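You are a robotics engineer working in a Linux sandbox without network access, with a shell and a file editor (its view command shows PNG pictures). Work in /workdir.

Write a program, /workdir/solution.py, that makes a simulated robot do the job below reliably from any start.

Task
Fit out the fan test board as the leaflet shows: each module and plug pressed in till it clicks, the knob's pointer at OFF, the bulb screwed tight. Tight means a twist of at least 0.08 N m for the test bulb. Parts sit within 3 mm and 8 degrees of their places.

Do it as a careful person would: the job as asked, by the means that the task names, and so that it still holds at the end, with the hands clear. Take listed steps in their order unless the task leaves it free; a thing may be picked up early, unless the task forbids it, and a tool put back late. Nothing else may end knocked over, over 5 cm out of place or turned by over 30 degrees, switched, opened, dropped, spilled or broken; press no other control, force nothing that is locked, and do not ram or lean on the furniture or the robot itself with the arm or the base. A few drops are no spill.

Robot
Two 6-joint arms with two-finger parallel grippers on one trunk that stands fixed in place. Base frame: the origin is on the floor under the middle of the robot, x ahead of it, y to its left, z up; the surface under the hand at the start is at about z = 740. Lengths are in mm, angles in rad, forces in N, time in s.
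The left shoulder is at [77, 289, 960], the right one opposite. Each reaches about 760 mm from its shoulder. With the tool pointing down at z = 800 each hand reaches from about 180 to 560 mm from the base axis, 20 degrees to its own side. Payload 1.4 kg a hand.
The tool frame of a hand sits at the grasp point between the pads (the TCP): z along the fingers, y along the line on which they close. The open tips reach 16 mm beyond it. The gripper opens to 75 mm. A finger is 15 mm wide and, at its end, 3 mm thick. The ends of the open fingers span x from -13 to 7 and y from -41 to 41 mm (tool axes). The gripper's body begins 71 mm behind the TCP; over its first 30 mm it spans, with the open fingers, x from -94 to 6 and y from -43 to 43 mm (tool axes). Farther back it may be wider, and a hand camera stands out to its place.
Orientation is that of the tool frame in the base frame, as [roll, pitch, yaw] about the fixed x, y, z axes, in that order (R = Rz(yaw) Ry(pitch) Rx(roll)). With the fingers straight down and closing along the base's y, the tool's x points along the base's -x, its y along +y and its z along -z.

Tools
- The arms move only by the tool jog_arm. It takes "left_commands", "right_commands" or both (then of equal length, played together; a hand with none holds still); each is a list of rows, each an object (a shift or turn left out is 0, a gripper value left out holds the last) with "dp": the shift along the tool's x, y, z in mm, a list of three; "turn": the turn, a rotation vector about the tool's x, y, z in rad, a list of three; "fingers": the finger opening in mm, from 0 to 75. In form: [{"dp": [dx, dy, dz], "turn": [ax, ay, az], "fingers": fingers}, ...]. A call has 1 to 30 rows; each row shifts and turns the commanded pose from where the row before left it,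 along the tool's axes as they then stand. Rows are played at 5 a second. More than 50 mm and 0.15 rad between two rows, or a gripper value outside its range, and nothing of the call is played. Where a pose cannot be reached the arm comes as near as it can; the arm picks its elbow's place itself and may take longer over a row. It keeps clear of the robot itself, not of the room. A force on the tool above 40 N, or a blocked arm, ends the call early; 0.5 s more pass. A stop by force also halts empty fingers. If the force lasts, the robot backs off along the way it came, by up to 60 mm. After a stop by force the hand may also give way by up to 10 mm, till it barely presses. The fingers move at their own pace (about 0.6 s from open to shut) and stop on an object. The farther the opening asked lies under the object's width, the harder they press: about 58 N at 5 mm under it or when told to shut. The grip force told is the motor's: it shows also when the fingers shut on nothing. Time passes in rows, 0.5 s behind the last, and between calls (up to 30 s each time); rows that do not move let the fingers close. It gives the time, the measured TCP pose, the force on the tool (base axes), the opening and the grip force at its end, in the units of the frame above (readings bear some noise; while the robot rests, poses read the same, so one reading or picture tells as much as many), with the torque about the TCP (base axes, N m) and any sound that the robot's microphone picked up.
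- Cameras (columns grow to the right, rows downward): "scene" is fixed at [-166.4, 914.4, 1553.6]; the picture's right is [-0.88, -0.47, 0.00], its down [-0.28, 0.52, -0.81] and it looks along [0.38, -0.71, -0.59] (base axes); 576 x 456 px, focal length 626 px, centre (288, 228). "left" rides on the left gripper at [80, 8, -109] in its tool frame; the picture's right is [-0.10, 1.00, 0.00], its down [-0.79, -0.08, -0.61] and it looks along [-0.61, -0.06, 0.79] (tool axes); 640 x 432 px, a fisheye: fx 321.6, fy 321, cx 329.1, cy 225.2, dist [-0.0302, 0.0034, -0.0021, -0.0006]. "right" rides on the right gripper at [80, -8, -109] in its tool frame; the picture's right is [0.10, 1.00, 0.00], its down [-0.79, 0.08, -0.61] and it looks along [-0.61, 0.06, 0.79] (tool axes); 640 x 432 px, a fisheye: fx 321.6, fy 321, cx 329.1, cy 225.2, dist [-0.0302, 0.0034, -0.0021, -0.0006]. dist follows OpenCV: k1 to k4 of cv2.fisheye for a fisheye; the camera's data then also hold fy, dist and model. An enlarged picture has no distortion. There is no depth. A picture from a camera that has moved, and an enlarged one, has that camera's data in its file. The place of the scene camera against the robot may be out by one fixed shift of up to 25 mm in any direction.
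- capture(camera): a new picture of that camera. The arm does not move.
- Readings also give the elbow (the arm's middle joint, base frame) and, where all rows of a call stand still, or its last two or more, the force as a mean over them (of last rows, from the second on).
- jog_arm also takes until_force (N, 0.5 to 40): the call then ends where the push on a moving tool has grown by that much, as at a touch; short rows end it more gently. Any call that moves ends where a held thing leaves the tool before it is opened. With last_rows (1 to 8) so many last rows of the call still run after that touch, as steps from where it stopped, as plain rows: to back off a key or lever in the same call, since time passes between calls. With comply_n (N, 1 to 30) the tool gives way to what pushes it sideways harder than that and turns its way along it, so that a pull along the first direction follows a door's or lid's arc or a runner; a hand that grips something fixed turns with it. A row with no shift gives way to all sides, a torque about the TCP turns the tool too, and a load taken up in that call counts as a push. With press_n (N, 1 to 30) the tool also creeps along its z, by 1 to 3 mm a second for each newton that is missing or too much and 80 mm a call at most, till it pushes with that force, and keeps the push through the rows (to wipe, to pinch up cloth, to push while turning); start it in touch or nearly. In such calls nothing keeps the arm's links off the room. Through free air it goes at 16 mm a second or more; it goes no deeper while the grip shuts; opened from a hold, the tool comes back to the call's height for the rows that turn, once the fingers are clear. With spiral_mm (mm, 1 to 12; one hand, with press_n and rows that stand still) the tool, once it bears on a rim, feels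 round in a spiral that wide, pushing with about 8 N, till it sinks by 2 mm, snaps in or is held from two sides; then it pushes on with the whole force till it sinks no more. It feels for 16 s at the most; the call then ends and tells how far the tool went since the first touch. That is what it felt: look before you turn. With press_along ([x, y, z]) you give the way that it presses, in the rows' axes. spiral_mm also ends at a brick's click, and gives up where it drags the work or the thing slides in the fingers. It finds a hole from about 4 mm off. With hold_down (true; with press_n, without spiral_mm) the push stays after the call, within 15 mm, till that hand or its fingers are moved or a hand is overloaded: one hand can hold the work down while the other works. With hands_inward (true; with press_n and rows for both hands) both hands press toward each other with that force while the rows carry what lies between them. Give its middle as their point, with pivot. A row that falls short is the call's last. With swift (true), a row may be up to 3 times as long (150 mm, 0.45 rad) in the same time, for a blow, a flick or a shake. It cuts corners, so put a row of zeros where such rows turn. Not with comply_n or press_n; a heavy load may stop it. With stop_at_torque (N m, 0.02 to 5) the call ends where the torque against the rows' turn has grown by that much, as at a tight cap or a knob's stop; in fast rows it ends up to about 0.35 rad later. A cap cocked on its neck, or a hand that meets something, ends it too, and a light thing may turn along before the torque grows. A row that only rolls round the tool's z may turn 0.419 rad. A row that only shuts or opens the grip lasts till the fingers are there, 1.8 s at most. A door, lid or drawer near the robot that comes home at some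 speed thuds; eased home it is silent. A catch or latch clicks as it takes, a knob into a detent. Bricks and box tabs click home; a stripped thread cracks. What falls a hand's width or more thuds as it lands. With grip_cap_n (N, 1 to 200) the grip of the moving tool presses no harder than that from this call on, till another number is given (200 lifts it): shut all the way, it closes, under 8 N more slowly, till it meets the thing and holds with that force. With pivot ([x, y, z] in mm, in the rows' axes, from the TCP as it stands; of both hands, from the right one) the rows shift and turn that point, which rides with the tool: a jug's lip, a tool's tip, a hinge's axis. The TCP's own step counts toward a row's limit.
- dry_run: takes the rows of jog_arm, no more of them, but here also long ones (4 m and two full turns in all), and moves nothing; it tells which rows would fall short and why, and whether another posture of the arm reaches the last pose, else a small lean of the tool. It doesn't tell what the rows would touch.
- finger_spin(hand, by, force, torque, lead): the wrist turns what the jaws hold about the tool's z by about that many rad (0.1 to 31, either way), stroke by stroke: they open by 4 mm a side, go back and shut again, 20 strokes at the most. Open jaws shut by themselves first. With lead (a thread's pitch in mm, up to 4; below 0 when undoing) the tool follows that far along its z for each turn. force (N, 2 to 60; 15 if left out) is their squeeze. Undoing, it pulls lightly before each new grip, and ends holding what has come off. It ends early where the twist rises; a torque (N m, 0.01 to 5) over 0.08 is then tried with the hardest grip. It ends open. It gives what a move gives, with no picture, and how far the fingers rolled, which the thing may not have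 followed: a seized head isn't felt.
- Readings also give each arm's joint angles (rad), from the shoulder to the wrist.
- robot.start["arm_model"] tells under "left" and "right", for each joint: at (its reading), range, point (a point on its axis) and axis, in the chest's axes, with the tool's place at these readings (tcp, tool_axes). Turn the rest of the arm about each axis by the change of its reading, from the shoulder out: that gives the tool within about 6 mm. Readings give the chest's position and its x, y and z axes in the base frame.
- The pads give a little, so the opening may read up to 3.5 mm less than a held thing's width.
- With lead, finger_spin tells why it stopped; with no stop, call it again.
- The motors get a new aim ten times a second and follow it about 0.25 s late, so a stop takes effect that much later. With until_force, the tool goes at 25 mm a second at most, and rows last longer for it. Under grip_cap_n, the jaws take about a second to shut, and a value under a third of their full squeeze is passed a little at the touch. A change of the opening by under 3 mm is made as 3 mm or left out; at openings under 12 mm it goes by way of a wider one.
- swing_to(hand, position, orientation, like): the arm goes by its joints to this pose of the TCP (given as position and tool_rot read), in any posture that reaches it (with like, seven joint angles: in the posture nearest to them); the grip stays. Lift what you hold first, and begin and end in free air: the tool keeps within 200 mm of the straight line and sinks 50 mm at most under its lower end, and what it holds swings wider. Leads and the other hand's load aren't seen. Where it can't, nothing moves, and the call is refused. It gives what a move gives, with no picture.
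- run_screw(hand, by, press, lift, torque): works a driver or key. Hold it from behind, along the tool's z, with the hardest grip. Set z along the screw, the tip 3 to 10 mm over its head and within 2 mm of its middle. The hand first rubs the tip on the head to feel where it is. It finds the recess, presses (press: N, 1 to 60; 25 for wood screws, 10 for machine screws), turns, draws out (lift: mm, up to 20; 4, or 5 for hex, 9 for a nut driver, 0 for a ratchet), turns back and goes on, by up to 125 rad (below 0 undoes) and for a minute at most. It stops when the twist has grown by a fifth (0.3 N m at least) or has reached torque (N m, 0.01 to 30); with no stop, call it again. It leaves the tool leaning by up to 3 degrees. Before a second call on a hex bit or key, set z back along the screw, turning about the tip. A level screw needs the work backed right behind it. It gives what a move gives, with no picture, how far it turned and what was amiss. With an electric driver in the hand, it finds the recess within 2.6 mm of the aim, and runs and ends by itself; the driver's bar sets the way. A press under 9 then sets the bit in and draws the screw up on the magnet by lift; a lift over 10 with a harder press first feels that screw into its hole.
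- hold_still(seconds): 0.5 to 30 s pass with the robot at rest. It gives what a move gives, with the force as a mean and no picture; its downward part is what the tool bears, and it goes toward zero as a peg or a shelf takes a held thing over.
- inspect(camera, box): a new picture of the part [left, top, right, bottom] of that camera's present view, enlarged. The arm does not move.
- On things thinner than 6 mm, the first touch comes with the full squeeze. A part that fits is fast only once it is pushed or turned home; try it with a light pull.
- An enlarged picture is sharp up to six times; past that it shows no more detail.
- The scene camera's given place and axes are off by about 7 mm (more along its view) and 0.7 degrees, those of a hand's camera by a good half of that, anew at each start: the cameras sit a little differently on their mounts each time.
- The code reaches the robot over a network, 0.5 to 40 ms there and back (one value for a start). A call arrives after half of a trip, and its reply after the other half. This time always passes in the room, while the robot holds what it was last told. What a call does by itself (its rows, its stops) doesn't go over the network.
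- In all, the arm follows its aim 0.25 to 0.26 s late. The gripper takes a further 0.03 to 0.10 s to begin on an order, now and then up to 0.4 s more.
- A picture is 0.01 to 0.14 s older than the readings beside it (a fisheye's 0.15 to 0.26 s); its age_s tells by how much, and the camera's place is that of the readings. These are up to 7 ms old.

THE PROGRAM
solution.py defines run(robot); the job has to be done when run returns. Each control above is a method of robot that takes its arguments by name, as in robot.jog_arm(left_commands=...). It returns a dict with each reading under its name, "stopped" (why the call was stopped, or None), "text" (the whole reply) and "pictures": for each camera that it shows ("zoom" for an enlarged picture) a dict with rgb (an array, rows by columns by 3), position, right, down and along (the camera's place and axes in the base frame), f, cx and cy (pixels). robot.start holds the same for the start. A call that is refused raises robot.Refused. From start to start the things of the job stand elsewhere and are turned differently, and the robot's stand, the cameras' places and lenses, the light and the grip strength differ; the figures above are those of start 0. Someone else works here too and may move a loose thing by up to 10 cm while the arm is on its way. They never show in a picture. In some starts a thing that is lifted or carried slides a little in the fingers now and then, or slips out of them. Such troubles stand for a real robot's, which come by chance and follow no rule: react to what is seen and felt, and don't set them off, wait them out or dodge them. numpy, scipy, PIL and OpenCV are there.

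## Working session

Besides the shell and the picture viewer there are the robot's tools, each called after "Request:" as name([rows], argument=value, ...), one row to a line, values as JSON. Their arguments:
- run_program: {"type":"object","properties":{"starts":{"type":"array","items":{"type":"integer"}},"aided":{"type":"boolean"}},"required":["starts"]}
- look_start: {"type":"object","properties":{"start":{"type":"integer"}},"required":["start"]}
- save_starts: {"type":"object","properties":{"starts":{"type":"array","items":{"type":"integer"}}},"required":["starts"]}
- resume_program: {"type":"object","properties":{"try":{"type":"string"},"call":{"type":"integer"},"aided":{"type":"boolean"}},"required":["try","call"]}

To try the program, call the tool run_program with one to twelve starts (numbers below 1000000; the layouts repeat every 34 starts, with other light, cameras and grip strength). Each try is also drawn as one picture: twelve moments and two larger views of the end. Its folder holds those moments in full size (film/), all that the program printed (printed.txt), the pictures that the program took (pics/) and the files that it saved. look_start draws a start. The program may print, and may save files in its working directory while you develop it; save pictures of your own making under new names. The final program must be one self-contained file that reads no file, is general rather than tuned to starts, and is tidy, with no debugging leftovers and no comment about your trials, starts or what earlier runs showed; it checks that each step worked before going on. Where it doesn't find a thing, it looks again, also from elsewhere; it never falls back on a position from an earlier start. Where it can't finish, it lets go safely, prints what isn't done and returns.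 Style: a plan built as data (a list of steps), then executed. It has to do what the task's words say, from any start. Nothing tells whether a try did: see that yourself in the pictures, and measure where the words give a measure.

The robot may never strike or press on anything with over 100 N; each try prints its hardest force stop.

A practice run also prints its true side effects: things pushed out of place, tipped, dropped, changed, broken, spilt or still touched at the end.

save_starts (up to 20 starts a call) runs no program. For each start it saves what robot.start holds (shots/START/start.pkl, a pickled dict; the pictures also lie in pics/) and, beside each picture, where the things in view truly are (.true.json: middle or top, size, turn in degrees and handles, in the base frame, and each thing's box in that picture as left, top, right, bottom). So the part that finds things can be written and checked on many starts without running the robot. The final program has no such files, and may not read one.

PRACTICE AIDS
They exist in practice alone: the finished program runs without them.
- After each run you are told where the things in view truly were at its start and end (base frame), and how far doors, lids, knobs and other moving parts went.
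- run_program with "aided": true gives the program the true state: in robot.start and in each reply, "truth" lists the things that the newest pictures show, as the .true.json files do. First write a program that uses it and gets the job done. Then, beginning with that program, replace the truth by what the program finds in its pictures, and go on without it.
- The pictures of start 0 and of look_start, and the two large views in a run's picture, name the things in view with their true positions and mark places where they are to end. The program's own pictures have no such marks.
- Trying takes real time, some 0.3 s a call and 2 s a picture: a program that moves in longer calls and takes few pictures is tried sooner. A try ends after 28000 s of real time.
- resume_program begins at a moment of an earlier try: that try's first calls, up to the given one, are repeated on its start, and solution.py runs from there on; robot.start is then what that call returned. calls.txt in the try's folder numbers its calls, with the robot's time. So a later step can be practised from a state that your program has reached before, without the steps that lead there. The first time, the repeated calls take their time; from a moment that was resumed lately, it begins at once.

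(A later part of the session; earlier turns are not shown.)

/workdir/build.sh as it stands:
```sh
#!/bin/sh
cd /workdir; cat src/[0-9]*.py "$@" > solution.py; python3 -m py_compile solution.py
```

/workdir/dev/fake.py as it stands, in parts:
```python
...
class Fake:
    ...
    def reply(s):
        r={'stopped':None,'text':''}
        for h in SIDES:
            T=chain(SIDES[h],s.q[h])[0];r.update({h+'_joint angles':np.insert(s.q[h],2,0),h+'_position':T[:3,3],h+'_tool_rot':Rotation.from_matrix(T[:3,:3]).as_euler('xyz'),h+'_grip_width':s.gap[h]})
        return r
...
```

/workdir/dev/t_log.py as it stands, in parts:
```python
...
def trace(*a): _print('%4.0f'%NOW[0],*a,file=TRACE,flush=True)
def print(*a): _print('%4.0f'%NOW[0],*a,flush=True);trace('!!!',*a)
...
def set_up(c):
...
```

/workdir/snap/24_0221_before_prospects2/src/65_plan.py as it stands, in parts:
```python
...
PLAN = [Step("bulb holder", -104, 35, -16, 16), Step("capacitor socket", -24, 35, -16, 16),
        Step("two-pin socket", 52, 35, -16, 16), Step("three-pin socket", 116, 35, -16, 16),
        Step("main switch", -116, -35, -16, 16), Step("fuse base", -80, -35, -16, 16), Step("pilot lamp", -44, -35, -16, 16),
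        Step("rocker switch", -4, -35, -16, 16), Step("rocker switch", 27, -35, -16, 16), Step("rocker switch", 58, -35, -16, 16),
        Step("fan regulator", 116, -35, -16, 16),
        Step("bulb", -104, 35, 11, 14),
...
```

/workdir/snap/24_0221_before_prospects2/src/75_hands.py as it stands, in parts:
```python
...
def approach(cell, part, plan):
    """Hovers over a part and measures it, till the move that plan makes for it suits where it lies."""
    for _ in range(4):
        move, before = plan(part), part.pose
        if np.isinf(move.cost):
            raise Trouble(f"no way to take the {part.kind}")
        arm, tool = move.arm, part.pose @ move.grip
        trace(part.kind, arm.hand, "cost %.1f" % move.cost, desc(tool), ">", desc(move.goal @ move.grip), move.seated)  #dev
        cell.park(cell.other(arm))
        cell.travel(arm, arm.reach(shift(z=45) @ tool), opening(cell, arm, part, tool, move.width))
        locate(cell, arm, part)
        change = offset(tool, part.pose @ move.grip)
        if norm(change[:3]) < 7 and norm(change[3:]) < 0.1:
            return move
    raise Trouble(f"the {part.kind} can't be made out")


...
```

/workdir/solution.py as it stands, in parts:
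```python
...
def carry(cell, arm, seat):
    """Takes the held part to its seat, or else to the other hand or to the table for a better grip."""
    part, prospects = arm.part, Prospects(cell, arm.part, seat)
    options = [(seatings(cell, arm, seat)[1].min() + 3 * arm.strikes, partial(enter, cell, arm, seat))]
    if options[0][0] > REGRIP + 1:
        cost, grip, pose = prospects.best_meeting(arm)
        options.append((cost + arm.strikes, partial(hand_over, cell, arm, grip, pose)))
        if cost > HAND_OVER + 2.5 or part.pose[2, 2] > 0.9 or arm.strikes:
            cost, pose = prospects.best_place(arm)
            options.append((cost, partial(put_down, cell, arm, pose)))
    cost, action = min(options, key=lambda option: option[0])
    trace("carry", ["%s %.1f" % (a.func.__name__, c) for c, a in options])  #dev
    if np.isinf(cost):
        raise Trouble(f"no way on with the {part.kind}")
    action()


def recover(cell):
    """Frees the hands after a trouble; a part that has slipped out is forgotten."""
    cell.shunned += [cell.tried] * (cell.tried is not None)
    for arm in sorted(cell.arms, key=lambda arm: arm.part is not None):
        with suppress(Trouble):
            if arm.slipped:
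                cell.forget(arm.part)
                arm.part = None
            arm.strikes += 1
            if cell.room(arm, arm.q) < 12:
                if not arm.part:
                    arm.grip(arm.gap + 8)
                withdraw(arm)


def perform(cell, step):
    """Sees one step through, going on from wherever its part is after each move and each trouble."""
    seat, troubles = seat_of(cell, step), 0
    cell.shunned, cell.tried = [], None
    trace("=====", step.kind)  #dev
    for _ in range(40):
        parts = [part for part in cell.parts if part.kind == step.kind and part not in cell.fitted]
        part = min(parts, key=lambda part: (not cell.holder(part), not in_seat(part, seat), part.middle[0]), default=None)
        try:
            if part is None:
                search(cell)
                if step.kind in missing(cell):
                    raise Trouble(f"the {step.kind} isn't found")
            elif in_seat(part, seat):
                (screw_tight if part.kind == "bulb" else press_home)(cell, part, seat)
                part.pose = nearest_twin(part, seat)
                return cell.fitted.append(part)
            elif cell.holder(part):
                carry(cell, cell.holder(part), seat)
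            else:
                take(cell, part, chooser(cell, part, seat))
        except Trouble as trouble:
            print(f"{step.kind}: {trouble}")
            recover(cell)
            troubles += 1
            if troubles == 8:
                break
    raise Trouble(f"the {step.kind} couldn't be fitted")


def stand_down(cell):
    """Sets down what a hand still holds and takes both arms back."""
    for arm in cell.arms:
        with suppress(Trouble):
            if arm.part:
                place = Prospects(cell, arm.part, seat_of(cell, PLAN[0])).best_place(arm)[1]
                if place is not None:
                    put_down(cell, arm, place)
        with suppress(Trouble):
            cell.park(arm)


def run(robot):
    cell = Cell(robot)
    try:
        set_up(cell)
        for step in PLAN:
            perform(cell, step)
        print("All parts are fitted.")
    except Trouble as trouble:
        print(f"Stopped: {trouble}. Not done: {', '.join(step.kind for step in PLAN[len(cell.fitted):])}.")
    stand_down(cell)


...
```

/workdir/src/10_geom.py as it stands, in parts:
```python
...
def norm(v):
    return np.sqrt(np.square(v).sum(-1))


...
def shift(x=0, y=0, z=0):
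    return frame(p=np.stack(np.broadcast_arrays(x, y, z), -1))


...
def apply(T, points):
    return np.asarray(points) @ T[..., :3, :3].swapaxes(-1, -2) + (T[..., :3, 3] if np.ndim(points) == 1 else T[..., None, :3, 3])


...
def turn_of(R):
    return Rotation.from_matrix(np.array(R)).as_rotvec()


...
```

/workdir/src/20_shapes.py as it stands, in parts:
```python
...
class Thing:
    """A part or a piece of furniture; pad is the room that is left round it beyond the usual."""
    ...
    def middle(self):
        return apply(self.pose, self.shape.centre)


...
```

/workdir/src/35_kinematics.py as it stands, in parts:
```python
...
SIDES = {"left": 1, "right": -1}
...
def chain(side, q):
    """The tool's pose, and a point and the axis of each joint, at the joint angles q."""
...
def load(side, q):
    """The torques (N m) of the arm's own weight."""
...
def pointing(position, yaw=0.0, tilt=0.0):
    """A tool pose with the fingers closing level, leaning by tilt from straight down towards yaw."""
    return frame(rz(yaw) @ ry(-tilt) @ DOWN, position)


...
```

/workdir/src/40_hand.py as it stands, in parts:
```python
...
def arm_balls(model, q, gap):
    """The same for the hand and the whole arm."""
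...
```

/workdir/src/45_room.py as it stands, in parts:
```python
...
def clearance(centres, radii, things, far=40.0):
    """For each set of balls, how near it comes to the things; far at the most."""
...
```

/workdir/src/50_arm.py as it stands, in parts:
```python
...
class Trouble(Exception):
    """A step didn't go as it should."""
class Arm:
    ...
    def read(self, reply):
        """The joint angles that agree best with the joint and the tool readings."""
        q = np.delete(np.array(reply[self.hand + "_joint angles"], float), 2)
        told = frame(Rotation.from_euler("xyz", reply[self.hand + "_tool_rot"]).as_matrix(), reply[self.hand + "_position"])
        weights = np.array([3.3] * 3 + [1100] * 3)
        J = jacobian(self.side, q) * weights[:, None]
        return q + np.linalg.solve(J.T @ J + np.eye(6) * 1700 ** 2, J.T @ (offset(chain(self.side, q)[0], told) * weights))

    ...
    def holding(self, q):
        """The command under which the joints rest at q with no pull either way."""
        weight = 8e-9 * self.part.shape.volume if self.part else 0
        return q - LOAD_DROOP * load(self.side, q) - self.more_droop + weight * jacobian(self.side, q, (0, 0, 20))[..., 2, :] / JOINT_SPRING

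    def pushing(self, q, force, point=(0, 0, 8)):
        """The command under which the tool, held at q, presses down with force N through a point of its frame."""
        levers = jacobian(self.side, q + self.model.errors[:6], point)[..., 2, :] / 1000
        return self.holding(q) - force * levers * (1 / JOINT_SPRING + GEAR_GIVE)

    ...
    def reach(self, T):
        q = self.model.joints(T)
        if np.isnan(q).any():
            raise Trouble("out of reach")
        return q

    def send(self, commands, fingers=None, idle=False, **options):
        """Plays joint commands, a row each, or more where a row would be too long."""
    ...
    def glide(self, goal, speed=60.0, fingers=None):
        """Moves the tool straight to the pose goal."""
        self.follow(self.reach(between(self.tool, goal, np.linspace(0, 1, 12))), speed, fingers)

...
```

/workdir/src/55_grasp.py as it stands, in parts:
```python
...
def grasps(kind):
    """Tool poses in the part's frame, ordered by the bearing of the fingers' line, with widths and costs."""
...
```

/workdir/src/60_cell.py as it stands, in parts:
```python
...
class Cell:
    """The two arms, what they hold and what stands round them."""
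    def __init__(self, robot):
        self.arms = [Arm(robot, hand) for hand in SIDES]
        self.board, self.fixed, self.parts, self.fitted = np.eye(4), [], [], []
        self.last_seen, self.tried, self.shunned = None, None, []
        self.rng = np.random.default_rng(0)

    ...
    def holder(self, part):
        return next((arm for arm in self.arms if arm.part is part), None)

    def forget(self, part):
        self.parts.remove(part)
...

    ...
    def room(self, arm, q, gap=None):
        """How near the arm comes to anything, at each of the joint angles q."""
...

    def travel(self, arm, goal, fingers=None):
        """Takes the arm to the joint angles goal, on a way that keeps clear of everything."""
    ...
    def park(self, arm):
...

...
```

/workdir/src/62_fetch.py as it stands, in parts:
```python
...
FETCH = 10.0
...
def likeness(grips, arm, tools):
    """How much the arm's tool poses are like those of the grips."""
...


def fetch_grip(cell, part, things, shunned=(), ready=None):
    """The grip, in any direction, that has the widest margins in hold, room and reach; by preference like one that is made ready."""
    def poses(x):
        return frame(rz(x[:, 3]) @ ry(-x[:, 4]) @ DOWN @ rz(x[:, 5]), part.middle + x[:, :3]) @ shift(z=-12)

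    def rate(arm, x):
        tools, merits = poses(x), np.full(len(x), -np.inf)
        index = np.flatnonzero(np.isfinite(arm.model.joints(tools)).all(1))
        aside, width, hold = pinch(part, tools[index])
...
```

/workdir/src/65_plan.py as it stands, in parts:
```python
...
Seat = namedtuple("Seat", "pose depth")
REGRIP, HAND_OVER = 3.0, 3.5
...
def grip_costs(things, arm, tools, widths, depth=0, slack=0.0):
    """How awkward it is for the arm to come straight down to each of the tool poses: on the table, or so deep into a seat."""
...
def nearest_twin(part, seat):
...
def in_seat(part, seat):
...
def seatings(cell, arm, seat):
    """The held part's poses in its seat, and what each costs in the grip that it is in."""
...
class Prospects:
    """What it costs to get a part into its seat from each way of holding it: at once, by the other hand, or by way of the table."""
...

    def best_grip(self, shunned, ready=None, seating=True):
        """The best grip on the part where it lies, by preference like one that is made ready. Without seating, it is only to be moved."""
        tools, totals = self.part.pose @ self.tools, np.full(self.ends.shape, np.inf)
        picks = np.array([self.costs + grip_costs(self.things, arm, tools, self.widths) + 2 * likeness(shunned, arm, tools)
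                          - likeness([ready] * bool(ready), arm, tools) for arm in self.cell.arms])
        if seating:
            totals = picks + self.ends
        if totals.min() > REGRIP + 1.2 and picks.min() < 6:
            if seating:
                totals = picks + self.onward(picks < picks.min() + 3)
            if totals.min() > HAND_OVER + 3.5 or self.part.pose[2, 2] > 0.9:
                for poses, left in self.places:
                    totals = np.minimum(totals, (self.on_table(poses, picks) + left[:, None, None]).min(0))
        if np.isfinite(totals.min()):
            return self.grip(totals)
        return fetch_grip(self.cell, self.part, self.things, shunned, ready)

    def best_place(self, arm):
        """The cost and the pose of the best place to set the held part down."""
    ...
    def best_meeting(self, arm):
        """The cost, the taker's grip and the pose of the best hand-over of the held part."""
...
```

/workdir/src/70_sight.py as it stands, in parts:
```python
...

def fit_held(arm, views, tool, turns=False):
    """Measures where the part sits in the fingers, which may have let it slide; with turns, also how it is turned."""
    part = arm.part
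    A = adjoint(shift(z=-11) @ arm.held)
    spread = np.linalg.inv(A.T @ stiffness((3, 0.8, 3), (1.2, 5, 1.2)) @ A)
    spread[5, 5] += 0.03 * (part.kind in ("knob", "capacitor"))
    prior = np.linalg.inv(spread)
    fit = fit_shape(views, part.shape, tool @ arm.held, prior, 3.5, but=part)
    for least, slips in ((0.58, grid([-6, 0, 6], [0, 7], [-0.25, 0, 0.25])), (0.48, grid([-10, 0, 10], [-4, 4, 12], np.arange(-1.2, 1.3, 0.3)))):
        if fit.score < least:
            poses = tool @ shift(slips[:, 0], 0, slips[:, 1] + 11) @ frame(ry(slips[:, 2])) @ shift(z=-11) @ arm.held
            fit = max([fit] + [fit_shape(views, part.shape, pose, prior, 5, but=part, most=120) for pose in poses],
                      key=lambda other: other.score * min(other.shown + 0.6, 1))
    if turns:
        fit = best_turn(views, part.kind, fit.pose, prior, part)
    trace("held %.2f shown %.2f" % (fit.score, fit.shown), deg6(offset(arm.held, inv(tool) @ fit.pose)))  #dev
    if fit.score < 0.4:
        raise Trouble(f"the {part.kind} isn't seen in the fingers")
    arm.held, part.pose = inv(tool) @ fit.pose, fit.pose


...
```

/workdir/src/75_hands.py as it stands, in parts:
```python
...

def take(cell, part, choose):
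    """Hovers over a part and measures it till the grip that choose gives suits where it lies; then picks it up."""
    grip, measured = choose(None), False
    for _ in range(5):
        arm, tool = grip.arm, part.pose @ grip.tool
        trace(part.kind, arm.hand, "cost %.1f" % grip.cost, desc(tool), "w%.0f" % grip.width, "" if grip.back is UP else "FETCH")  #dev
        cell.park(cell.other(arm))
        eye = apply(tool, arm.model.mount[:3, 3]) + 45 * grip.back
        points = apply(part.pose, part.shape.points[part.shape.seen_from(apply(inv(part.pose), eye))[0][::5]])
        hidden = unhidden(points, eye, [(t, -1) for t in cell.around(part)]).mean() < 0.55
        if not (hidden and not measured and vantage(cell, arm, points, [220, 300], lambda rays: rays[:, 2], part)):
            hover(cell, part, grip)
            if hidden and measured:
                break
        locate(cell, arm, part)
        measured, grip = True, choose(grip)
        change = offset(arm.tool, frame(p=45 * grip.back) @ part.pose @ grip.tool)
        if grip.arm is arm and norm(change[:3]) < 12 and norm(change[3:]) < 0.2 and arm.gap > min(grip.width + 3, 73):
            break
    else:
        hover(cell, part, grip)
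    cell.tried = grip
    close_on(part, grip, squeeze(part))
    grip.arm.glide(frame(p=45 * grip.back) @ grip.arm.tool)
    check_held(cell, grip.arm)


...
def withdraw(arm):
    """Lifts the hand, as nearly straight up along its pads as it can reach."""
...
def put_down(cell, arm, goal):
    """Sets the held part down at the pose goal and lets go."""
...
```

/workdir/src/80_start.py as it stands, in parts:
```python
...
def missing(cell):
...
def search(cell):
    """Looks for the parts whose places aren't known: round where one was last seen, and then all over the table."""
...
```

```bash
cd /workdir && python3 - <<'EOF'
def sub(path, old, new):
    s=open(path).read(); assert s.count(old)==1,(path,old,s.count(old)); open(path,'w').write(s.replace(old,new))
sub('src/75_hands.py','''def take(cell, part, choose):
    """Hovers over a part and measures it till the grip that choose gives suits where it lies; then picks it up."""
    grip, measured = choose(None), False
    for _ in range(5):
''','''def take(cell, part, grip, choose):
    """Hovers over a part and measures it till the grip, as choose renews it, suits where the part lies; then picks it up."""
    measured = False
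    for _ in range(5):
''')
sub('src/75_hands.py','''        measured, grip = True, choose(grip)
''','''        measured, grip = True, choose(grip)
        if grip.cost > FETCH + 1:
            raise Trouble(f"no grip on the {part.kind} as it lies")
''')
sub('src/65_plan.py','''        if np.isfinite(totals.min()):
            return self.grip(totals)
''','''        if np.isfinite(totals.min()):
            return self.grip(totals)._replace(cost=picks.flat[totals.argmin()])
''')
sub('src/65_plan.py','def best_grip(self, shunned, ready=None, seating=True):','def best_grip(self, seating, ready=None):')
sub('src/65_plan.py','2 * likeness(shunned, arm, tools)','2 * likeness(self.cell.shunned, arm, tools)')
sub('src/65_plan.py','self.things, shunned, ready)','self.things, ready)')
sub('src/62_fetch.py','things, shunned=(), ready=None','things, ready=None')
sub('src/62_fetch.py','likeness(shunned, arm','likeness(cell.shunned, arm')
sub('src/60_cell.py','self.last_seen, self.tried, self.shunned = None, None, []','self.last_seen, self.tried, self.shunned, self.at_hand = None, None, [], []')
sub('src/70_sight.py','''def fit_held(arm''','''def fit_held(arm''')
EOF
cat > src/90_main.py <<'EOF'
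# ---------------------------------------------------------------- the job

def seat_of(cell, step):
    return Seat(cell.board @ shift(step.x, step.y, step.z), step.depth)


def step_of(part):
    return next(step for step in PLAN if step.kind == part.kind)


def shut_in(cell):
    """A loose part that could be taken much better now than when the board has filled up, or None."""
    for part in cell.parts:
        if part not in cell.fitted + cell.at_hand:
            last = max(k for k, step in enumerate(PLAN) if step.kind == part.kind)
            then = cell.fixed + [Thing(step.kind, seat_of(cell, step).pose) for step in PLAN[:last]]
            tools, widths, _, _ = grasps(part.kind)
            if min(grip_costs(then, arm, part.pose @ tools, widths).min() for arm in cell.arms) > 4:
                late = fetch_grip(cell, part, then).cost
                trace("late", part.kind, "%.1f" % (FETCH - late))  #dev
                if late > FETCH - 1.5 and late > fetch_grip(cell, part, cell.fixed + cell.fitted).cost + 0.4:
                    return part
            cell.at_hand.append(part)
    return None


def fetch(cell, part, step):
    """Picks up the part, or first one that is in the way of it."""
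    for _ in range(3):
        wanted = part.kind == step.kind
        choose = partial(Prospects(cell, part, seat_of(cell, step if wanted else step_of(part))).best_grip, wanted)
        grip = choose()
        if grip.cost > FETCH - 1.2:
            bare = fetch_grip(cell, part, cell.fixed + cell.fitted)
            others = [other for other in cell.parts if other is not part and other not in cell.fitted]
            trace("tight", part.kind, "%.1f bare %.1f" % (FETCH - grip.cost, FETCH - bare.cost))  #dev
            if others and bare.cost < min(grip.cost - 0.5, FETCH + 0.5):
                balls = arm_balls(bare.arm.model, bare.arm.reach(bare.pose), bare.width + 5)
                part = min(others, key=lambda other: clearance(*balls, [other]))
                continue
        if grip.cost < FETCH + 0.7:
            return take(cell, part, grip, choose)
    raise Trouble(f"no way to take the {part.kind}")


def lay_aside(cell, arm):
    place = Prospects(cell, arm.part, seat_of(cell, step_of(arm.part))).best_place(arm)[1]
    if place is None:
        raise Trouble(f"no place for the {arm.part.kind}")
    put_down(cell, arm, place)


def carry(cell, arm, seat):
    """Takes the held part to its seat, or else to the other hand or to the table for a better grip."""
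    part, prospects = arm.part, Prospects(cell, arm.part, seat)
    options = [(seatings(cell, arm, seat)[1].min() + 3 * arm.strikes, partial(enter, cell, arm, seat))]
    if options[0][0] > REGRIP + 1:
        cost, grip, pose = prospects.best_meeting(arm)
        options.append((cost + arm.strikes, partial(hand_over, cell, arm, grip, pose)))
        if cost > HAND_OVER + 2.5 or part.pose[2, 2] > 0.9 or arm.strikes:
            cost, pose = prospects.best_place(arm)
            options.append((cost, partial(put_down, cell, arm, pose)))
    cost, action = min(options, key=lambda option: option[0])
    trace("carry", ["%s %.1f" % (a.func.__name__, c) for c, a in options])  #dev
    if np.isinf(cost):
        raise Trouble(f"no way on with the {part.kind}")
    action()


def advance(cell, step):
    """Makes the next move of a step, going by where things are now; tells whether the step is done."""
    seat = seat_of(cell, step)
    parts = [part for part in cell.parts if part.kind == step.kind and part not in cell.fitted]
    part = min(parts, key=lambda part: (not cell.holder(part), not in_seat(part, seat), part.middle[0]), default=None)
    busy = next((arm for arm in cell.arms if arm.part), None)
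    if busy and busy.part is not part:
        lay_aside(cell, busy)
    elif part and in_seat(part, seat):
        (screw_tight if part.kind == "bulb" else press_home)(cell, part, seat)
        part.pose = nearest_twin(part, seat)
        cell.fitted.append(part)
    elif busy:
        carry(cell, busy, seat)
    elif part is None or cell.last_seen is not None:
        search(cell)
        if step.kind in missing(cell):
            raise Trouble(f"the {step.kind} isn't found")
    else:
        fetch(cell, shut_in(cell) or part, step)
    return part in cell.fitted


def recover(cell):
    """Frees the hands after a trouble; a part that has slipped out is forgotten."""
    cell.shunned += [cell.tried] * (cell.tried is not None)
    for arm in sorted(cell.arms, key=lambda arm: arm.part is not None):
        with suppress(Trouble):
            if arm.slipped:
                cell.forget(arm.part)
                arm.part = None
            arm.strikes += 1
            if cell.room(arm, arm.q) < 12:
                if not arm.part:
                    arm.grip(arm.gap + 8)
                withdraw(arm)


def perform(cell, step):
    """Sees one step through, move by move, and starts afresh from wherever things are after a trouble."""
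    troubles, cell.shunned, cell.tried = 0, [], None
    trace("=====", step.kind)  #dev
    for _ in range(50):
        try:
            if advance(cell, step):
                return
        except Trouble as trouble:
            print(f"{step.kind}: {trouble}")
            recover(cell)
            troubles += 1
            if troubles == 8:
                break
    raise Trouble(f"the {step.kind} couldn't be fitted")


def stand_down(cell):
    """Sets down what a hand still holds and takes both arms back."""
    for arm in cell.arms:
        with suppress(Trouble):
            if arm.part:
                lay_aside(cell, arm)
        with suppress(Trouble):
            cell.park(arm)


def run(robot):
    cell = Cell(robot)
    try:
        set_up(cell)
        for step in PLAN:
            perform(cell, step)
        print("All parts are fitted.")
    except Trouble as trouble:
        print(f"Stopped: {trouble}. Not done: {', '.join(step.kind for step in PLAN[len(cell.fitted):])}.")
    stand_down(cell)
EOF
./build.sh dev/t_log.py
```

```text
(no output)
```

Request:
run_program(starts=[2,14,5,3])

```text
start 2: the program crashed; ended at 146 s after 83 calls; force stops 0; side effects: none; picture: runs/022_start2/film.png
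truly, at the start (base frame, mm): bulb holder middle [466.0, 267.0, 763.0], turned -1.0 degrees; capacitor socket middle [264.0, 295.0, 753.0], turned -105.0 degrees; two-pin socket middle [271.0, -91.0, 753.0], turned -121.0 degrees; three-pin socket middle [306.0, 129.0, 753.0], turned 26.0 degrees; main switch middle [234.0, 143.0, 755.0], turned -45.0 degrees; fuse base middle [336.0, -23.0, 753.0], turned 0.0 degrees; pilot lamp middle [275.0, -21.0, 756.0], turned 125.0 degrees; rocker switch middle [306.0, -218.0, 755.0], turned 160.0 degrees; rocker switch middle [525.0, -41.0, 755.0], turned 11.0 degrees; rocker switch middle [270.0, 46.0, 755.0], turned 52.0 degrees; fan regulator middle [340.0, 222.0, 759.0], turned -62.0 degrees; test bulb middle [466.0, -287.0, 782.0], turned -99.0 degrees; fuse carrier middle [589.0, -273.0, 749.0], turned -35.0 degrees; regulator knob middle [365.0, -418.0, 749.0], turned 21.0 degrees; test capacitor middle [271.0, -161.0, 752.0], turned 29.0 degrees; test capacitor middle [422.0, -359.0, 752.0], turned 113.0 degrees
truly, at the end (base frame, mm): bulb holder middle [466.0, 267.0, 763.0], turned -1.0 degrees; capacitor socket middle [264.0, 295.0, 753.0], turned -105.0 degrees; two-pin socket middle [271.0, -91.0, 753.0], turned -121.0 degrees; three-pin socket middle [306.0, 129.0, 753.0], turned 26.0 degrees; main switch middle [234.0, 143.0, 755.0], turned -45.0 degrees; fuse base middle [336.0, -23.0, 753.0], turned 0.0 degrees; pilot lamp middle [275.0, -21.0, 756.0], turned 125.0 degrees; rocker switch middle [306.0, -218.0, 755.0], turned 160.0 degrees; rocker switch middle [525.0, -41.0, 755.0], turned 11.0 degrees; rocker switch middle [270.0, 46.0, 755.0], turned 52.0 degrees; fan regulator middle [340.0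, 222.0, 759.0], turned -62.0 degrees; test bulb middle [466.0, -287.0, 782.0], turned -99.0 degrees; regulator knob middle [365.0, -418.0, 749.0], turned 21.0 degrees; test capacitor middle [271.0, -161.0, 752.0], turned 29.0 degrees; test capacitor middle [422.0, -359.0, 752.0], turned 113.0 degrees; neon tester middle [288.0, -357.0, 760.0], turned -137.0 degrees
 146 cpu 10
Traceback (most recent call last):
  File "solution.py", line 2241, in run
    try: _run(robot)
         ~~~~^^^^^^^
  File "solution.py", line 2193, in run
    set_up(cell)
    ~~~~~~^^^^^^
  File "solution.py", line 2236, in set_up
    _set_up(c)
    ~~~~~~~^^^
  File "solution.py", line 2041, in set_up
    take_stock(cell, views, usual)
    ~~~~~~~~~~^^^^^^^^^^^^^^^^^^^^
  File "solution.py", line 2023, in take_stock
    found = find_parts(views, missing(cell), cell.board, cell.fixed + cell.parts, usual)
  File "solution.py", line 875, in find_parts
    floors = [TABLE] + [PLATE + 8] * (not usual and BOARD_BOX.distance(apply(inv(board), view.ground(uv[None], PLATE)))[0] < 25)
                       ~~~~~~~~~~~~^~~~~~~~~~~~~~~~~~~~~~~~~~~~~~~~~~~~~~~~~~~~~~~~~~~~~~~~~~~~~~~~~~~~~~~~~~~~~~~~~~~~~~~~~~~~~
TypeError: can't multiply sequence by non-int of type 'numpy.bool'

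start 14: the program ran to its end; ended at 1624 s after 947 calls; force stops 0; side effects: none; picture: runs/022_start14/film.png
truly, at the start (base frame, mm): bulb holder middle [574.0, 347.0, 763.0], turned 31.0 degrees; capacitor socket middle [467.0, 292.0, 753.0], turned -169.0 degrees; two-pin socket middle [360.0, 85.0, 753.0], turned -52.0 degrees; three-pin socket middle [437.0, 384.0, 753.0], turned -157.0 degrees; main switch middle [408.0, 175.0, 755.0], turned 57.0 degrees; fuse base middle [380.0, 300.0, 753.0], turned -117.0 degrees; pilot lamp middle [521.0, -353.0, 756.0], turned 133.0 degrees; rocker switch middle [670.0, 189.0, 755.0], turned -156.0 degrees; rocker switch middle [442.0, -6.0, 755.0], turned 153.0 degrees; rocker switch middle [423.0, -87.0, 755.0], turned -158.0 degrees; fan regulator middle [438.0, 96.0, 759.0], turned -176.0 degrees; test bulb middle [777.0, -190.0, 776.0], turned -133.0 degrees; fuse carrier middle [483.0, -234.0, 749.0], turned 113.0 degrees; regulator knob middle [428.0, -239.0, 749.0], turned 126.0 degrees; test capacitor middle [565.0, -315.0, 752.0], turned -87.0 degrees; test capacitor middle [418.0, -198.0, 752.0], turned 175.0 degrees
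truly, at the end (base frame, mm): bulb holder middle [611.0, 182.0, 788.0], turned 89.0 degrees; capacitor socket middle [611.0, 102.0, 778.0], turned -90.0 degrees; two-pin socket middle [611.0, 26.0, 778.0], turned -90.0 degrees; three-pin socket middle [611.0, -38.0, 778.0], turned -90.0 degrees; main switch middle [541.0, 194.0, 779.0], turned 90.0 degrees; fuse base middle [541.0, 158.0, 778.0], turned -90.0 degrees; pilot lamp middle [541.0, 122.0, 780.0], turned -90.0 degrees; rocker switch middle [541.0, 20.0, 780.0], turned 90.0 degrees; rocker switch middle [541.0, 51.0, 780.0], turned 90.0 degrees; rocker switch middle [541.0, 82.0, 779.0], turned -90.0 degrees; fan regulator middle [541.0, -38.0, 783.0], turned -90.0 degrees; test bulb middle [611.0, 182.0, 829.0], turned -90.0 degrees; fuse carrier middle [483.0, -234.0, 749.0], turned 113.0 degrees; regulator knob middle [428.0, -239.0, 749.0], turned 126.0 degrees; test capacitor middle [565.0, -315.0, 752.0], turned -87.0 degrees; test capacitor middle [418.0, -198.0, 752.0], turned 175.0 degrees
 372 three-pin socket: the right arm was stopped: stopped in row 5 (right hand): the arm was blocked; the commanded pose is now the measured one
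 391 three-pin socket: the right arm was stopped: stopped in row 5 (right hand): the arm was blocked; the commanded pose is now the measured one
 439 three-pin socket: the right arm was stopped: stopped in row 3 (right hand): the arm was blocked; the commanded pose is now the measured one
 459 three-pin socket: the right arm was stopped: stopped in row 5 (right hand): the arm was blocked; the commanded pose is now the measured one
 921 bulb: the fingers missed the bulb
 966 bulb: the right arm was stopped: stopped in row 5 (right hand): the arm was blocked; the commanded pose is now the measured one
 985 bulb: the right arm was stopped: stopped in row 5 (right hand): the arm was blocked; the commanded pose is now the measured one
1369 bulb: the fingers can't get round the bulb
1424 bulb: the fingers can't get round the bulb
1528 bulb: the left arm was stopped: stopped in row 25 (left hand): the held thing left the tool; the commanded pose is now the measured one
1603 bulb: the fingers can't get round the bulb
1615 bulb: the fingers can't get round the bulb
1618 Stopped: the bulb couldn't be fitted. Not done: bulb, fuse carrier, knob, capacitor, capacitor, neon tester, three-pin plug.
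1624 cpu 56

start 5: the program crashed; ended at 438 s after 269 calls; force stops 0; side effects: none; picture: runs/022_start5/film.png
truly, at the start (base frame, mm): bulb holder middle [599.0, 363.0, 763.0], turned 89.0 degrees; capacitor socket middle [511.0, 313.0, 753.0], turned 151.0 degrees; two-pin socket middle [296.0, -181.0, 753.0], turned 17.0 degrees; three-pin socket middle [263.0, 228.0, 753.0], turned -118.0 degrees; main switch middle [312.0, -18.0, 755.0], turned -44.0 degrees; fuse base middle [333.0, -118.0, 753.0], turned 75.0 degrees; pilot lamp middle [309.0, 95.0, 756.0], turned -117.0 degrees; rocker switch middle [318.0, 159.0, 755.0], turned 78.0 degrees; rocker switch middle [383.0, -43.0, 755.0], turned 4.0 degrees; rocker switch middle [239.0, 127.0, 755.0], turned -169.0 degrees; fan regulator middle [367.0, 316.0, 759.0], turned 52.0 degrees; test bulb middle [615.0, -211.0, 759.0], turned 84.0 degrees; fuse carrier middle [293.0, -258.0, 749.0], turned 116.0 degrees; regulator knob middle [269.0, -329.0, 749.0], turned 123.0 degrees; test capacitor middle [447.0, -350.0, 752.0], turned -77.0 degrees; test capacitor middle [249.0, -42.0, 752.0], turned -34.0 degrees
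truly, at the end (base frame, mm): bulb holder middle [511.0, 182.0, 787.0], turned 90.0 degrees; capacitor socket middle [511.0, 102.0, 778.0], turned 90.0 degrees; two-pin socket middle [511.0, 26.0, 778.0], turned 90.0 degrees; three-pin socket middle [291.0, 233.0, 761.0], turned -92.0 degrees; main switch middle [312.0, -18.0, 755.0], turned -44.0 degrees; fuse base middle [333.0, -118.0, 753.0], turned 75.0 degrees; pilot lamp middle [309.0, 95.0, 756.0], turned -117.0 degrees; rocker switch middle [370.0, 116.0, 755.0], turned 94.0 degrees; rocker switch middle [383.0, -43.0, 755.0], turned 4.0 degrees; rocker switch middle [239.0, 127.0, 755.0], turned -169.0 degrees; fan regulator middle [367.0, 316.0, 759.0], turned 52.0 degrees; test bulb middle [615.0, -211.0, 759.0], turned 84.0 degrees; fuse carrier middle [293.0, -258.0, 749.0], turned 116.0 degrees; regulator knob middle [269.0, -329.0, 749.0], turned 123.0 degrees; test capacitor middle [447.0, -350.0, 752.0], turned -77.0 degrees; test capacitor middle [249.0, -42.0, 752.0], turned -34.0 degrees
 301 three-pin socket: the fingers can't get round the three-pin socket
 361 three-pin socket: the fingers can't get round the three-pin socket
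 384 three-pin socket: no clear way
 416 three-pin socket: the fingers can't get round the three-pin socket
 429 three-pin socket: the three-pin socket isn't where it was
 438 cpu 20
Traceback (most recent call last):
  File "solution.py", line 2241, in run
    try: _run(robot)
         ~~~~^^^^^^^
  File "solution.py", line 2195, in run
    perform(cell, step)
    ~~~~~~~^^^^^^^^^^^^
  File "solution.py", line 2169, in perform
    if advance(cell, step):
       ~~~~~~~^^^^^^^^^^^^
  File "solution.py", line 2140, in advance
    search(cell)
    ~~~~~~^^^^^^
  File "solution.py", line 2050, in search
    take_stock(cell, views, False)
    ~~~~~~~~~~^^^^^^^^^^^^^^^^^^^^
  File "solution.py", line 2023, in take_stock
    found = find_parts(views, missing(cell), cell.board, cell.fixed + cell.parts, usual)
  File "solution.py", line 875, in find_parts
    floors = [TABLE] + [PLATE + 8] * (not usual and BOARD_BOX.distance(apply(inv(board), view.ground(uv[None], PLATE)))[0] < 25)
                       ~~~~~~~~~~~~^~~~~~~~~~~~~~~~~~~~~~~~~~~~~~~~~~~~~~~~~~~~~~~~~~~~~~~~~~~~~~~~~~~~~~~~~~~~~~~~~~~~~~~~~~~~~
TypeError: can't multiply sequence by non-int of type 'numpy.bool'

start 3: the program ran to its end; ended at 2009 s after 1340 calls; force stops 0; side effects: tb can0 is still touched; picture: runs/022_start3/film.png
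truly, at the start (base frame, mm): bulb holder middle [511.0, 213.0, 763.0], turned 152.0 degrees; capacitor socket middle [343.0, 100.0, 753.0], turned -13.0 degrees; two-pin socket middle [332.0, -406.0, 753.0], turned -157.0 degrees; three-pin socket middle [573.0, 138.0, 753.0], turned -96.0 degrees; main switch middle [326.0, 8.0, 755.0], turned -34.0 degrees; fuse base middle [437.0, 129.0, 753.0], turned 69.0 degrees; pilot lamp middle [336.0, -496.0, 756.0], turned -20.0 degrees; rocker switch middle [327.0, 181.0, 755.0], turned 84.0 degrees; rocker switch middle [613.0, -77.0, 755.0], turned 179.0 degrees; rocker switch middle [418.0, 26.0, 755.0], turned 50.0 degrees; fan regulator middle [332.0, -105.0, 759.0], turned 92.0 degrees; test bulb middle [609.0, -248.0, 776.0], turned 41.0 degrees; fuse carrier middle [314.0, -318.0, 749.0], turned 78.0 degrees; regulator knob middle [367.0, -248.0, 749.0], turned -149.0 degrees; test capacitor middle [420.0, -421.0, 752.0], turned -162.0 degrees; test capacitor middle [439.0, -325.0, 766.0], turned 68.0 degrees
truly, at the end (base frame, mm): bulb holder middle [561.0, 32.0, 787.0], turned 89.0 degrees; capacitor socket middle [561.0, -48.0, 778.0], turned 90.0 degrees; two-pin socket middle [561.0, -124.0, 778.0], turned -90.0 degrees; three-pin socket middle [561.0, -188.0, 778.0], turned -90.0 degrees; main switch middle [491.0, 44.0, 779.0], turned 89.0 degrees; fuse base middle [491.0, 8.0, 778.0], turned 90.0 degrees; pilot lamp middle [491.0, -28.0, 780.0], turned 90.0 degrees; rocker switch middle [491.0, -68.0, 779.0], turned 90.0 degrees; rocker switch middle [491.0, -130.0, 780.0], turned -90.0 degrees; rocker switch middle [491.0, -99.0, 779.0], turned 90.0 degrees; fan regulator middle [491.0,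 -188.0, 783.0], turned -90.0 degrees; test bulb middle [561.0, 32.0, 828.0], turned 93.0 degrees; fuse carrier middle [491.0, 8.0, 795.0], turned 90.0 degrees; regulator knob middle [491.0, -188.0, 801.0], turned -90.0 degrees; test capacitor middle [262.0, 323.0, 997.0], turned 100.0 degrees; test capacitor middle [439.0, -325.0, 766.0], turned 68.0 degrees
 984 bulb: the bulb won't enter
1204 bulb: the bulb won't enter
1854 capacitor: the left arm was stopped: stopped in row 3 (left hand): the arm was blocked; the commanded pose is now the measured one
1872 capacitor: the left arm was stopped: stopped in row 3 (left hand): the arm was blocked; the commanded pose is now the measured one
1891 capacitor: the left arm was stopped: stopped in row 3 (left hand): the arm was blocked; the commanded pose is now the measured one
1914 capacitor: the left arm was stopped: stopped in row 3 (left hand): the arm was blocked; the commanded pose is now the measured one
1938 capacitor: the left arm was stopped: stopped in row 3 (left hand): the arm was blocked; the commanded pose is now the measured one
1957 capacitor: the left arm was stopped: stopped in row 3 (left hand): the arm was blocked; the commanded pose is now the measured one
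1976 capacitor: the left arm was stopped: stopped in row 3 (left hand): the arm was blocked; the commanded pose is now the measured one
1994 capacitor: the left arm was stopped: stopped in row 3 (left hand): the arm was blocked; the commanded pose is now the measured one
1996 Stopped: the capacitor couldn't be fitted. Not done: capacitor, capacitor, neon tester, three-pin plug.
2009 cpu 101
```

```bash
cd /workdir; wc -l solution.py; sed -i 's/floors = \[TABLE\] + \[PLATE + 8\] \* (not usual/floors = [TABLE] + [PLATE + 8] * int(not usual/' src/47_find.py; for k in 2 14 5 3; do head -4 runs/022_start$k/trace.txt | grep -v vantage | cut -c1-200; grep -E "found" runs/022_start$k/trace.txt | head -2| cut -c1-200; cp runs/022_start$k/found.pkl tmp/found$k.pkl; done; cat > t.sh <<'EOF'
#!/bin/sh
# t.sh RUN FROM TO [exclude-regex]
awk -v a=$2 -v b=$3 '$1>=a && $1<=b' /workdir/runs/$1/trace.txt | grep -v -E " reg ${4:+|$4}" | sed 's/  */ /g; s/\[ /[/g; s/ \]/]/g' | cut -c1-${W:-110}
EOF
chmod +x t.sh; ./t.sh 022_start14 325 480 "held|seen"
```

```text
2243 solution.py
   7 board 0.85 [429.  32. 780.]
  81 17 rms [0.4 0.5 0.3 0.1 0.1 0.1] [423.4  18.2] -91.4
 146 found 17 [] missing ['three-pin plug']
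   8 board 0.87 [584.  76. 792.]
  71 18 rms [0.6 0.9 1.  0.2 0.1 0.1] [580.   95.3] -87.8
 143 found 18 [] missing []
   7 board 0.86 [494.  64. 808.]
  81 15 rms [0.5 0.7 0.5 0.2 0.1 0.1] [459.6  78.8] -89.5
 153 found 18 [] missing []
   6 board 0.82 [509. -50. 769.]
  79 18 rms [0.6 0.4 0.5 0.1 0.1 0. ] [530.9 -87.3] -91.6
 151 found 18 [] missing []
 327 put [-1.3 1.1 -0.8 0.1 0.2 0.]
 330 three-pin socket right cost 0.9 45@30 w48 
 338 locate 0.89 shown 1.00 [-0.3 1.5 -1.1 0.2 -0.1 -0.1]
 344 at grip [0.1 -0.7 -0.7 -0.5 -0.7 -0.3] 63.7 48.0
 347 carry ['enter 0.8']
 359 settled 0.7 [-0.4 -0.4 -1.4 -0.3 -0.1 -0.1]
 360 settled 0.8 [-0.1 -0.3 0. -0.4 -0.6 -0.2]
 362 leaned [0. -1.9 -4.1 -0.7 -0.1 -0.2]
 366 F 12 [-0.5 -1.5 3.3 -0.6 -0.3 -0.] []
 370 thrust 150.09981866656992 None []
 370 F 19 [-0.3 0.5 1.6 -0.2 -0.2 -0.] []
 372 !!! three-pin socket: the right arm was stopped: stopped in row 5 (right hand): the arm was blocked; the 
 374 carry ['enter 3.8']
 379 settled 0.6 [-0.3 -0.2 -1.2 -0.4 -0. 0.]
 384 settled 1.2 [-0.8 -0.2 -1.6 -0.5 0.2 0.2]
 387 leaned [-1. -0.2 -8.5 -0.7 0.5 0.]
 391 !!! three-pin socket: the right arm was stopped: stopped in row 5 (right hand): the arm was blocked; the 
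 394 carry ['enter 6.8', 'hand_over inf', 'put_down 5.4']
 402 put [0.6 -0.9 -1.5 -0.1 -0.1 -0.1]
 406 three-pin socket right cost 1.8 45@59 w48 
 407 locate 0.87 shown 1.00 [0.1 -0.1 -1.4 -0. -0.2 -0.3]
 413 at grip [-0.4 -0.3 -0.8 0. 0.1 0.1] 63.7 48.0
 416 carry ['enter 0.7']
 429 settled 1.6 [-0.3 -0.1 1. 0.5 0.4 0.]
 434 settled 1.4 [0.7 0.5 0.8 0.6 -0.2 0.]
 436 leaned [-0.3 -0.9 0.3 0.1 0.4 0.]
 439 !!! three-pin socket: the right arm was stopped: stopped in row 3 (right hand): the arm was blocked; the 
 441 carry ['enter 3.7']
 444 settled 0.5 [-0.4 -0.2 -1.1 -0. 0. -0.4]
 448 settled 1.0 [-0.6 -0.4 -1. -0.4 -0.3 -0.]
 450 leaned [-1. 0.1 -2.4 -0.7 -0.1 -0.]
 454 thrust 103.2572996465959 None []
 454 leaned [-0.5 -0.3 -14.1 -0.4 0.3 -0.4]
 459 !!! three-pin socket: the right arm was stopped: stopped in row 5 (right hand): the arm was blocked; the 
 461 carry ['enter 6.8', 'hand_over inf', 'put_down 5.4']
 469 put [-0.1 -0.7 -1.6 -0. -0.1 0.]
 472 three-pin socket left cost 1.3 45@59 w48 cp: cannot stat 'runs/022_start2/found.pkl': No such file or directory
```

```bash
cd /workdir && wc -l src/*.py | tr '\n' ' '; sed -n 1,3p runs/022_start14/calls.txt | cut -c1-300; grep -n -i block runs/022_start14/calls.txt | head -3 | cut -c1-400; ls runs/022_start14; cat > dev/s2.py <<'EOF'
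from dev.lib import *
for run in sys.argv[1:]:
    L=pickle.load(open(f'/workdir/runs/{run}/log.pkl','rb'));C=L['calls'];rows=[]
    for n,c in enumerate(C):
        r=c['reply'];h=c['hand'];s=SIDES[h];q=np.delete(r[h+'_joint angles'],2);d=np.degrees(c['cmd']-q)
        if r.get('stopped') and 'block' in r['stopped']:
            p=[x for x in C[:n] if x['hand']==h][-1];qp=np.delete(p['reply'][h+'_joint angles'],2)
            print('BLOCK',r['time_s'],h,'q',np.degrees(q).round(),'prev lead',np.degrees(p['cmd']-qp).round(1),r['stopped'][11:17])
        T,U=chain(s,np.array([q,c['cmd']]))[0];rows.append((abs(d).max(),r['time_s'],d.round(1),norm(T[:3,3]-U[:3,3]).round(),norm(apply(T,[-44,0,-80])-apply(U,[-44,0,-80])).round(),np.degrees(norm(turn_of(T[:3,:3]@U[:3,:3].T))).round(),r[h+'_wrist_force']))
    for k in (0,3,5):
        for x in sorted(rows,key=lambda x:-x[k])[:2]: print('  ok',*x[1:])
EOF
python3 -m dev.s2 022_start14 022_start3 2>&1 | awk '!s[$0]++' | cut -c1-140
```

```text
    15 src/00_head.py     13 src/05_plan.py     94 src/10_geom.py    127 src/20_shapes.py    107 src/25_catalogue.py    125 src/30_vision.py    115 src/35_kinematics.py     64 src/40_hand.py     48 src/45_room.py    193 src/47_find.py    208 src/50_arm.py     43 src/55_grasp.py     77 src/60_cell.py    104 src/62_fetch.py    179 src/65_plan.py    124 src/70_sight.py    141 src/75_hands.py    163 src/77_fit.py    115 src/80_start.py    144 src/90_main.py   2199 total 1 0.8 s swing_to
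2 1.5 s swing_to
3 4.3 s jog_arm
calls.txt
film
film.png
found.pkl
log.pkl
pics
printed.txt
solution.py
trace.txt
BLOCK 368.7 right q [ 29.  63.  59.  21. 110.  23.] prev lead [-0.1  5.   2.5  8.2 -2.6  0.4] row 3 
BLOCK 371.5 right q [ 29.  63.  59.  21. 110.  23.] prev lead [-0.  -0.5 -0.2 -0.2  0.1  0. ] row 5 
BLOCK 390.6 right q [ 29.  63.  59.  21. 109.  23.] prev lead [-0.1 -0.5 -0.2 -0.3  0.   0. ] row 5 
BLOCK 438.1 right q [ 28.  63.  58.  23. 108.  24.] prev lead [ 0.1  2.8  1.3  5.  -1.2  0.1] row 3 
BLOCK 453.3 right q [ 28.  63.  58.  23. 109.  24.] prev lead [ 0.1  3.7  2.5  9.  -2.  -0.2] row 3 
BLOCK 457.8 right q [ 28.  63.  58.  22. 109.  23.] prev lead [-0.2 -0.5  0.  -0.6 -0.2 -0. ] row 5 
BLOCK 965.4 right q [ 41.  70.  47.  -1. 103.  43.] prev lead [-0.2 -0.4 -0.4 -0.7 -0.   0.1] row 5 
BLOCK 984.0 right q [ 41.  70.  47.  -1. 102.  42.] prev lead [-0.2 -0.5 -0.  -0.8 -0.   0. ] row 5 
  ok 516.3 [ 0.   5.3  0.8  9.5 -2.3  0.1] 95.0 80.0 16.0 [-0.3, 0.1, 10.1]
  ok 451.7 [ 0.1  3.7  2.5  9.  -2.  -0.2] 88.0 72.0 15.0 [6.0, 2.9, 6.6]
  ok 367.1 [-0.1  5.   2.5  8.2 -2.6  0.4] 99.0 83.0 16.0 [-7.1, -4.8, 10.1]
  ok 295.6 [-0.   5.   3.   7.5 -1.9  0.1] 98.0 84.0 16.0 [-1.0, 1.0, 12.1]
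  ok 293.4 [ 0.   5.4  2.   8.2 -1.9  0.1] 97.0 83.0 16.0 [-0.1, -0.2, 10.2]
BLOCK 1853.1 left q [ 39.  59.  55.  32. 119.  29.] prev lead [-0.   2.9  1.2  4.5 -2.   0.2] row 3 
BLOCK 1870.9 left q [ 39.  58.  58.  30. 118.  28.] prev lead [ 0.1  2.9  1.5  4.7 -1.9  0.1] row 3 
BLOCK 1890.3 left q [ 39.  58.  57.  30. 118.  28.] prev lead [ 0.1  3.   1.3  4.8 -1.9  0.1] row 3 
BLOCK 1912.8 left q [ 39.  57.  59.  29. 119.  29.] prev lead [-0.   2.9  1.3  4.9 -1.9  0.1] row 3 
BLOCK 1937.7 left q [ 39.  58.  57.  31. 118.  29.] prev lead [ 0.   3.   1.3  4.8 -1.8  0. ] row 3 
BLOCK 1955.9 left q [ 39.  59.  56.  32. 118.  29.] prev lead [ 0.   3.   1.4  4.6 -1.9 -0. ] row 3 
BLOCK 1975.8 left q [ 39.  59.  56.  32. 119.  29.] prev lead [-0.1  2.9  1.3  4.5 -2.   0.1] row 3 
BLOCK 1993.2 left q [ 39.  59.  57.  30. 119.  28.] prev lead [-0.1  2.8  1.3  4.7 -2.   0.1] row 3 
  ok 249.2 [ 0.1  5.8  2.8  3.5 12.6  0. ] 103.0 79.0 17.0 [-2.7, 0.2, 15.0]
  ok 250.3 [-0.   5.8  2.8  3.4 12.2 -0.1] 103.0 79.0 17.0 [0.7, 0.7, 16.5]
```

```bash
cd /workdir && cat > dev/t_x9.py <<'EOF'
USE_CACHE=True
def leads(arm,cmd):
    q=arm.read(arm.reply);T,U=chain(arm.side,np.array([q,cmd]))[0]
    return np.degrees(cmd-q).round(1),[round(norm(apply(T,p)-apply(U,p))) for p in ([0,0,0],[-44,0,-80],[-44,0,-166])],round(np.degrees(norm(turn_of(T[:3,:3]@U[:3,:3].T))),1)
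def _run(robot):
    cell=Cell(robot);set_up(cell);arm=cell.arms[0];cell.park(cell.arms[1])
    for X,yaw,tilt in ((-60,-.5,.45),(-60,-.3,.9),(-60,-1.3,.8),(40,-.6,1.1)):
        T=pointing(apply(cell.board,[X,0,0]),yaw,tilt)@shift(z=-16);T=shift(z=6.5*np.sin(tilt))@T
        try: cell.travel(arm,arm.reach(shift(z=30)@T),0)
        except Trouble as e: print('skip',e);continue
        aim=shift(z=16)
        for mode in ('slow','fast','swift'):
            arm.glide(shift(z=10)@T);arm.glide(T,30);q=arm.reach(shift(z=-1)@T);last=None
            for F in {'slow':np.arange(8,40,1.),'fast':np.arange(8,40,2.),'swift':np.arange(14,36,4.)}[mode]:
                cmd=arm.pushing(q,F,aim[:3,3]);rest=arm.holding(q);plan=norm(np.subtract(*apply(chain(arm.side,np.array([rest,cmd]))[0],[-44,0,-80])))
                try:
                    if mode=='slow': arm.send([cmd]*3)
                    elif mode=='fast': arm.send([rest]*2);arm.send([(rest+cmd)/2,cmd,cmd])
                    else:
                        half=rest+(cmd-rest)*min(1,60/plan);arm.send([half]*2);arm.send([cmd,cmd],swift=True)
                    last=(F,round(plan),*leads(arm,cmd),arm.reply['left_wrist_force'])
                except Trouble as e:
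                    print(tilt,mode,'stop F',F,round(plan),str(e)[25:42],str(e)[54:80]);break
            print('    last ok',*(last or ()));arm.send([arm.holding(q)]*2)
        arm.glide(shift(z=30)@T)
EOF
./build.sh dev/t_log.py dev/t_x9.py; ./t.sh 022_start5 285 440 "seen" | cut -c1-100
```

```text
 287 locate 0.89 shown 1.00 [1.5 2.4 -0.7 -2.5 -4.6 0.5]
 287 three-pin socket right cost -0.1 22@62 w44 
 288 locate 0.89 shown 1.00 [-0.3 -3.5 -0.7 -0.6 0. 0.]
 301 at grip [20.3 -0.7 22.5 5.3 -1.2 -0.3] 60.2 44.0
 301 !!! three-pin socket: the fingers can't get round the three-pin socket
 307 three-pin socket right cost 1.7 37@62 w44 
 316 locate 0.83 shown 1.00 [2.9 3.2 3.9 0.6 -0.1 -0.3]
 316 three-pin socket right cost 0.8 37@62 w44 
 322 locate 0.82 shown 1.00 [0.1 -0.3 0.1 -0. 0. 0.]
 322 three-pin socket right cost 0.6 37@62 w44 
 329 locate 0.81 shown 1.00 [-0.4 0.1 -0.2 0. 0.1 0.1]
 329 three-pin socket right cost 0.7 37@62 w44 
 336 locate 0.83 shown 1.00 [0.8 -0.3 -0.3 -0.1 -0.2 -0.2]
 336 three-pin socket right cost 0.7 37@62 w44 
 344 locate 0.80 shown 1.00 [-0.6 -0.1 -0. 0.1 0.3 0.1]
 361 at grip [-10.3 -10.6 -5.2 -1.7 2.1 0.5] 60.2 44.0
 361 !!! three-pin socket: the fingers can't get round the three-pin socket
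 364 three-pin socket right cost 3.2 22@63 w44 
 366 locate 0.86 shown 1.00 [-3.1 -4.2 -3.9 -1.3 0.1 -0.2]
 366 three-pin socket right cost 2.5 21@61 w44 
 368 locate 0.85 shown 1.00 [1.9 3.1 0.7 0.7 -0.5 -0.1]
 368 three-pin socket right cost 2.5 22@61 w44 
 370 locate 0.84 shown 1.00 [1.5 -0. -1. 0. -0.3 -0.2]
 370 three-pin socket right cost 2.3 22@60 w44 
 374 locate 0.79 shown 0.95 [6.9 6.3 -1.5 -0.3 0.2 -11.9]
 374 three-pin socket left cost 0.2 0@-40 w48 
 384 locate 0.83 shown 1.00 [11.8 -8.2 3.1 0.4 0.2 4.3]
 384 !!! three-pin socket: no clear way
 384 three-pin socket right cost 2.6 22@54 w44 
 394 locate 0.86 shown 1.00 [3.9 1.5 3.7 0.4 -0.5 -0.1]
 394 three-pin socket right cost 1.6 23@53 w44 
 395 locate 0.82 shown 1.00 [-4.8 -1.1 -3. -0.4 0.4 0.5]
 395 three-pin socket right cost 1.8 22@54 w44 
 397 locate 0.85 shown 1.00 [0.1 2.5 0.8 0.5 0. 0.2]
 397 three-pin socket right cost 1.7 22@55 w44 
 398 locate 0.88 shown 1.00 [4.1 -3.5 -0.9 -0.4 -0. -0.6]
 398 three-pin socket right cost 1.6 22@54 w44 
 400 locate 0.84 shown 1.00 [-0.4 0.2 0.2 0. 0.1 0.2]
 416 at grip [8.9 -18.7 -9.3 -1.4 -5. -6.] 60.2 44.0
 416 !!! three-pin socket: the fingers can't get round the three-pin socket
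 422 three-pin socket right cost 2.9 52@54 w44 
 429 locate 0.19 shown 1.00 [7.4 1.6 0.4 4.3 -0.7 -7.9]
 429 !!! three-pin socket: the three-pin socket isn't where it was
 438 vantage 0.87 left [0. 0. 1.] 320.0
 438 !!! cpu 20
```

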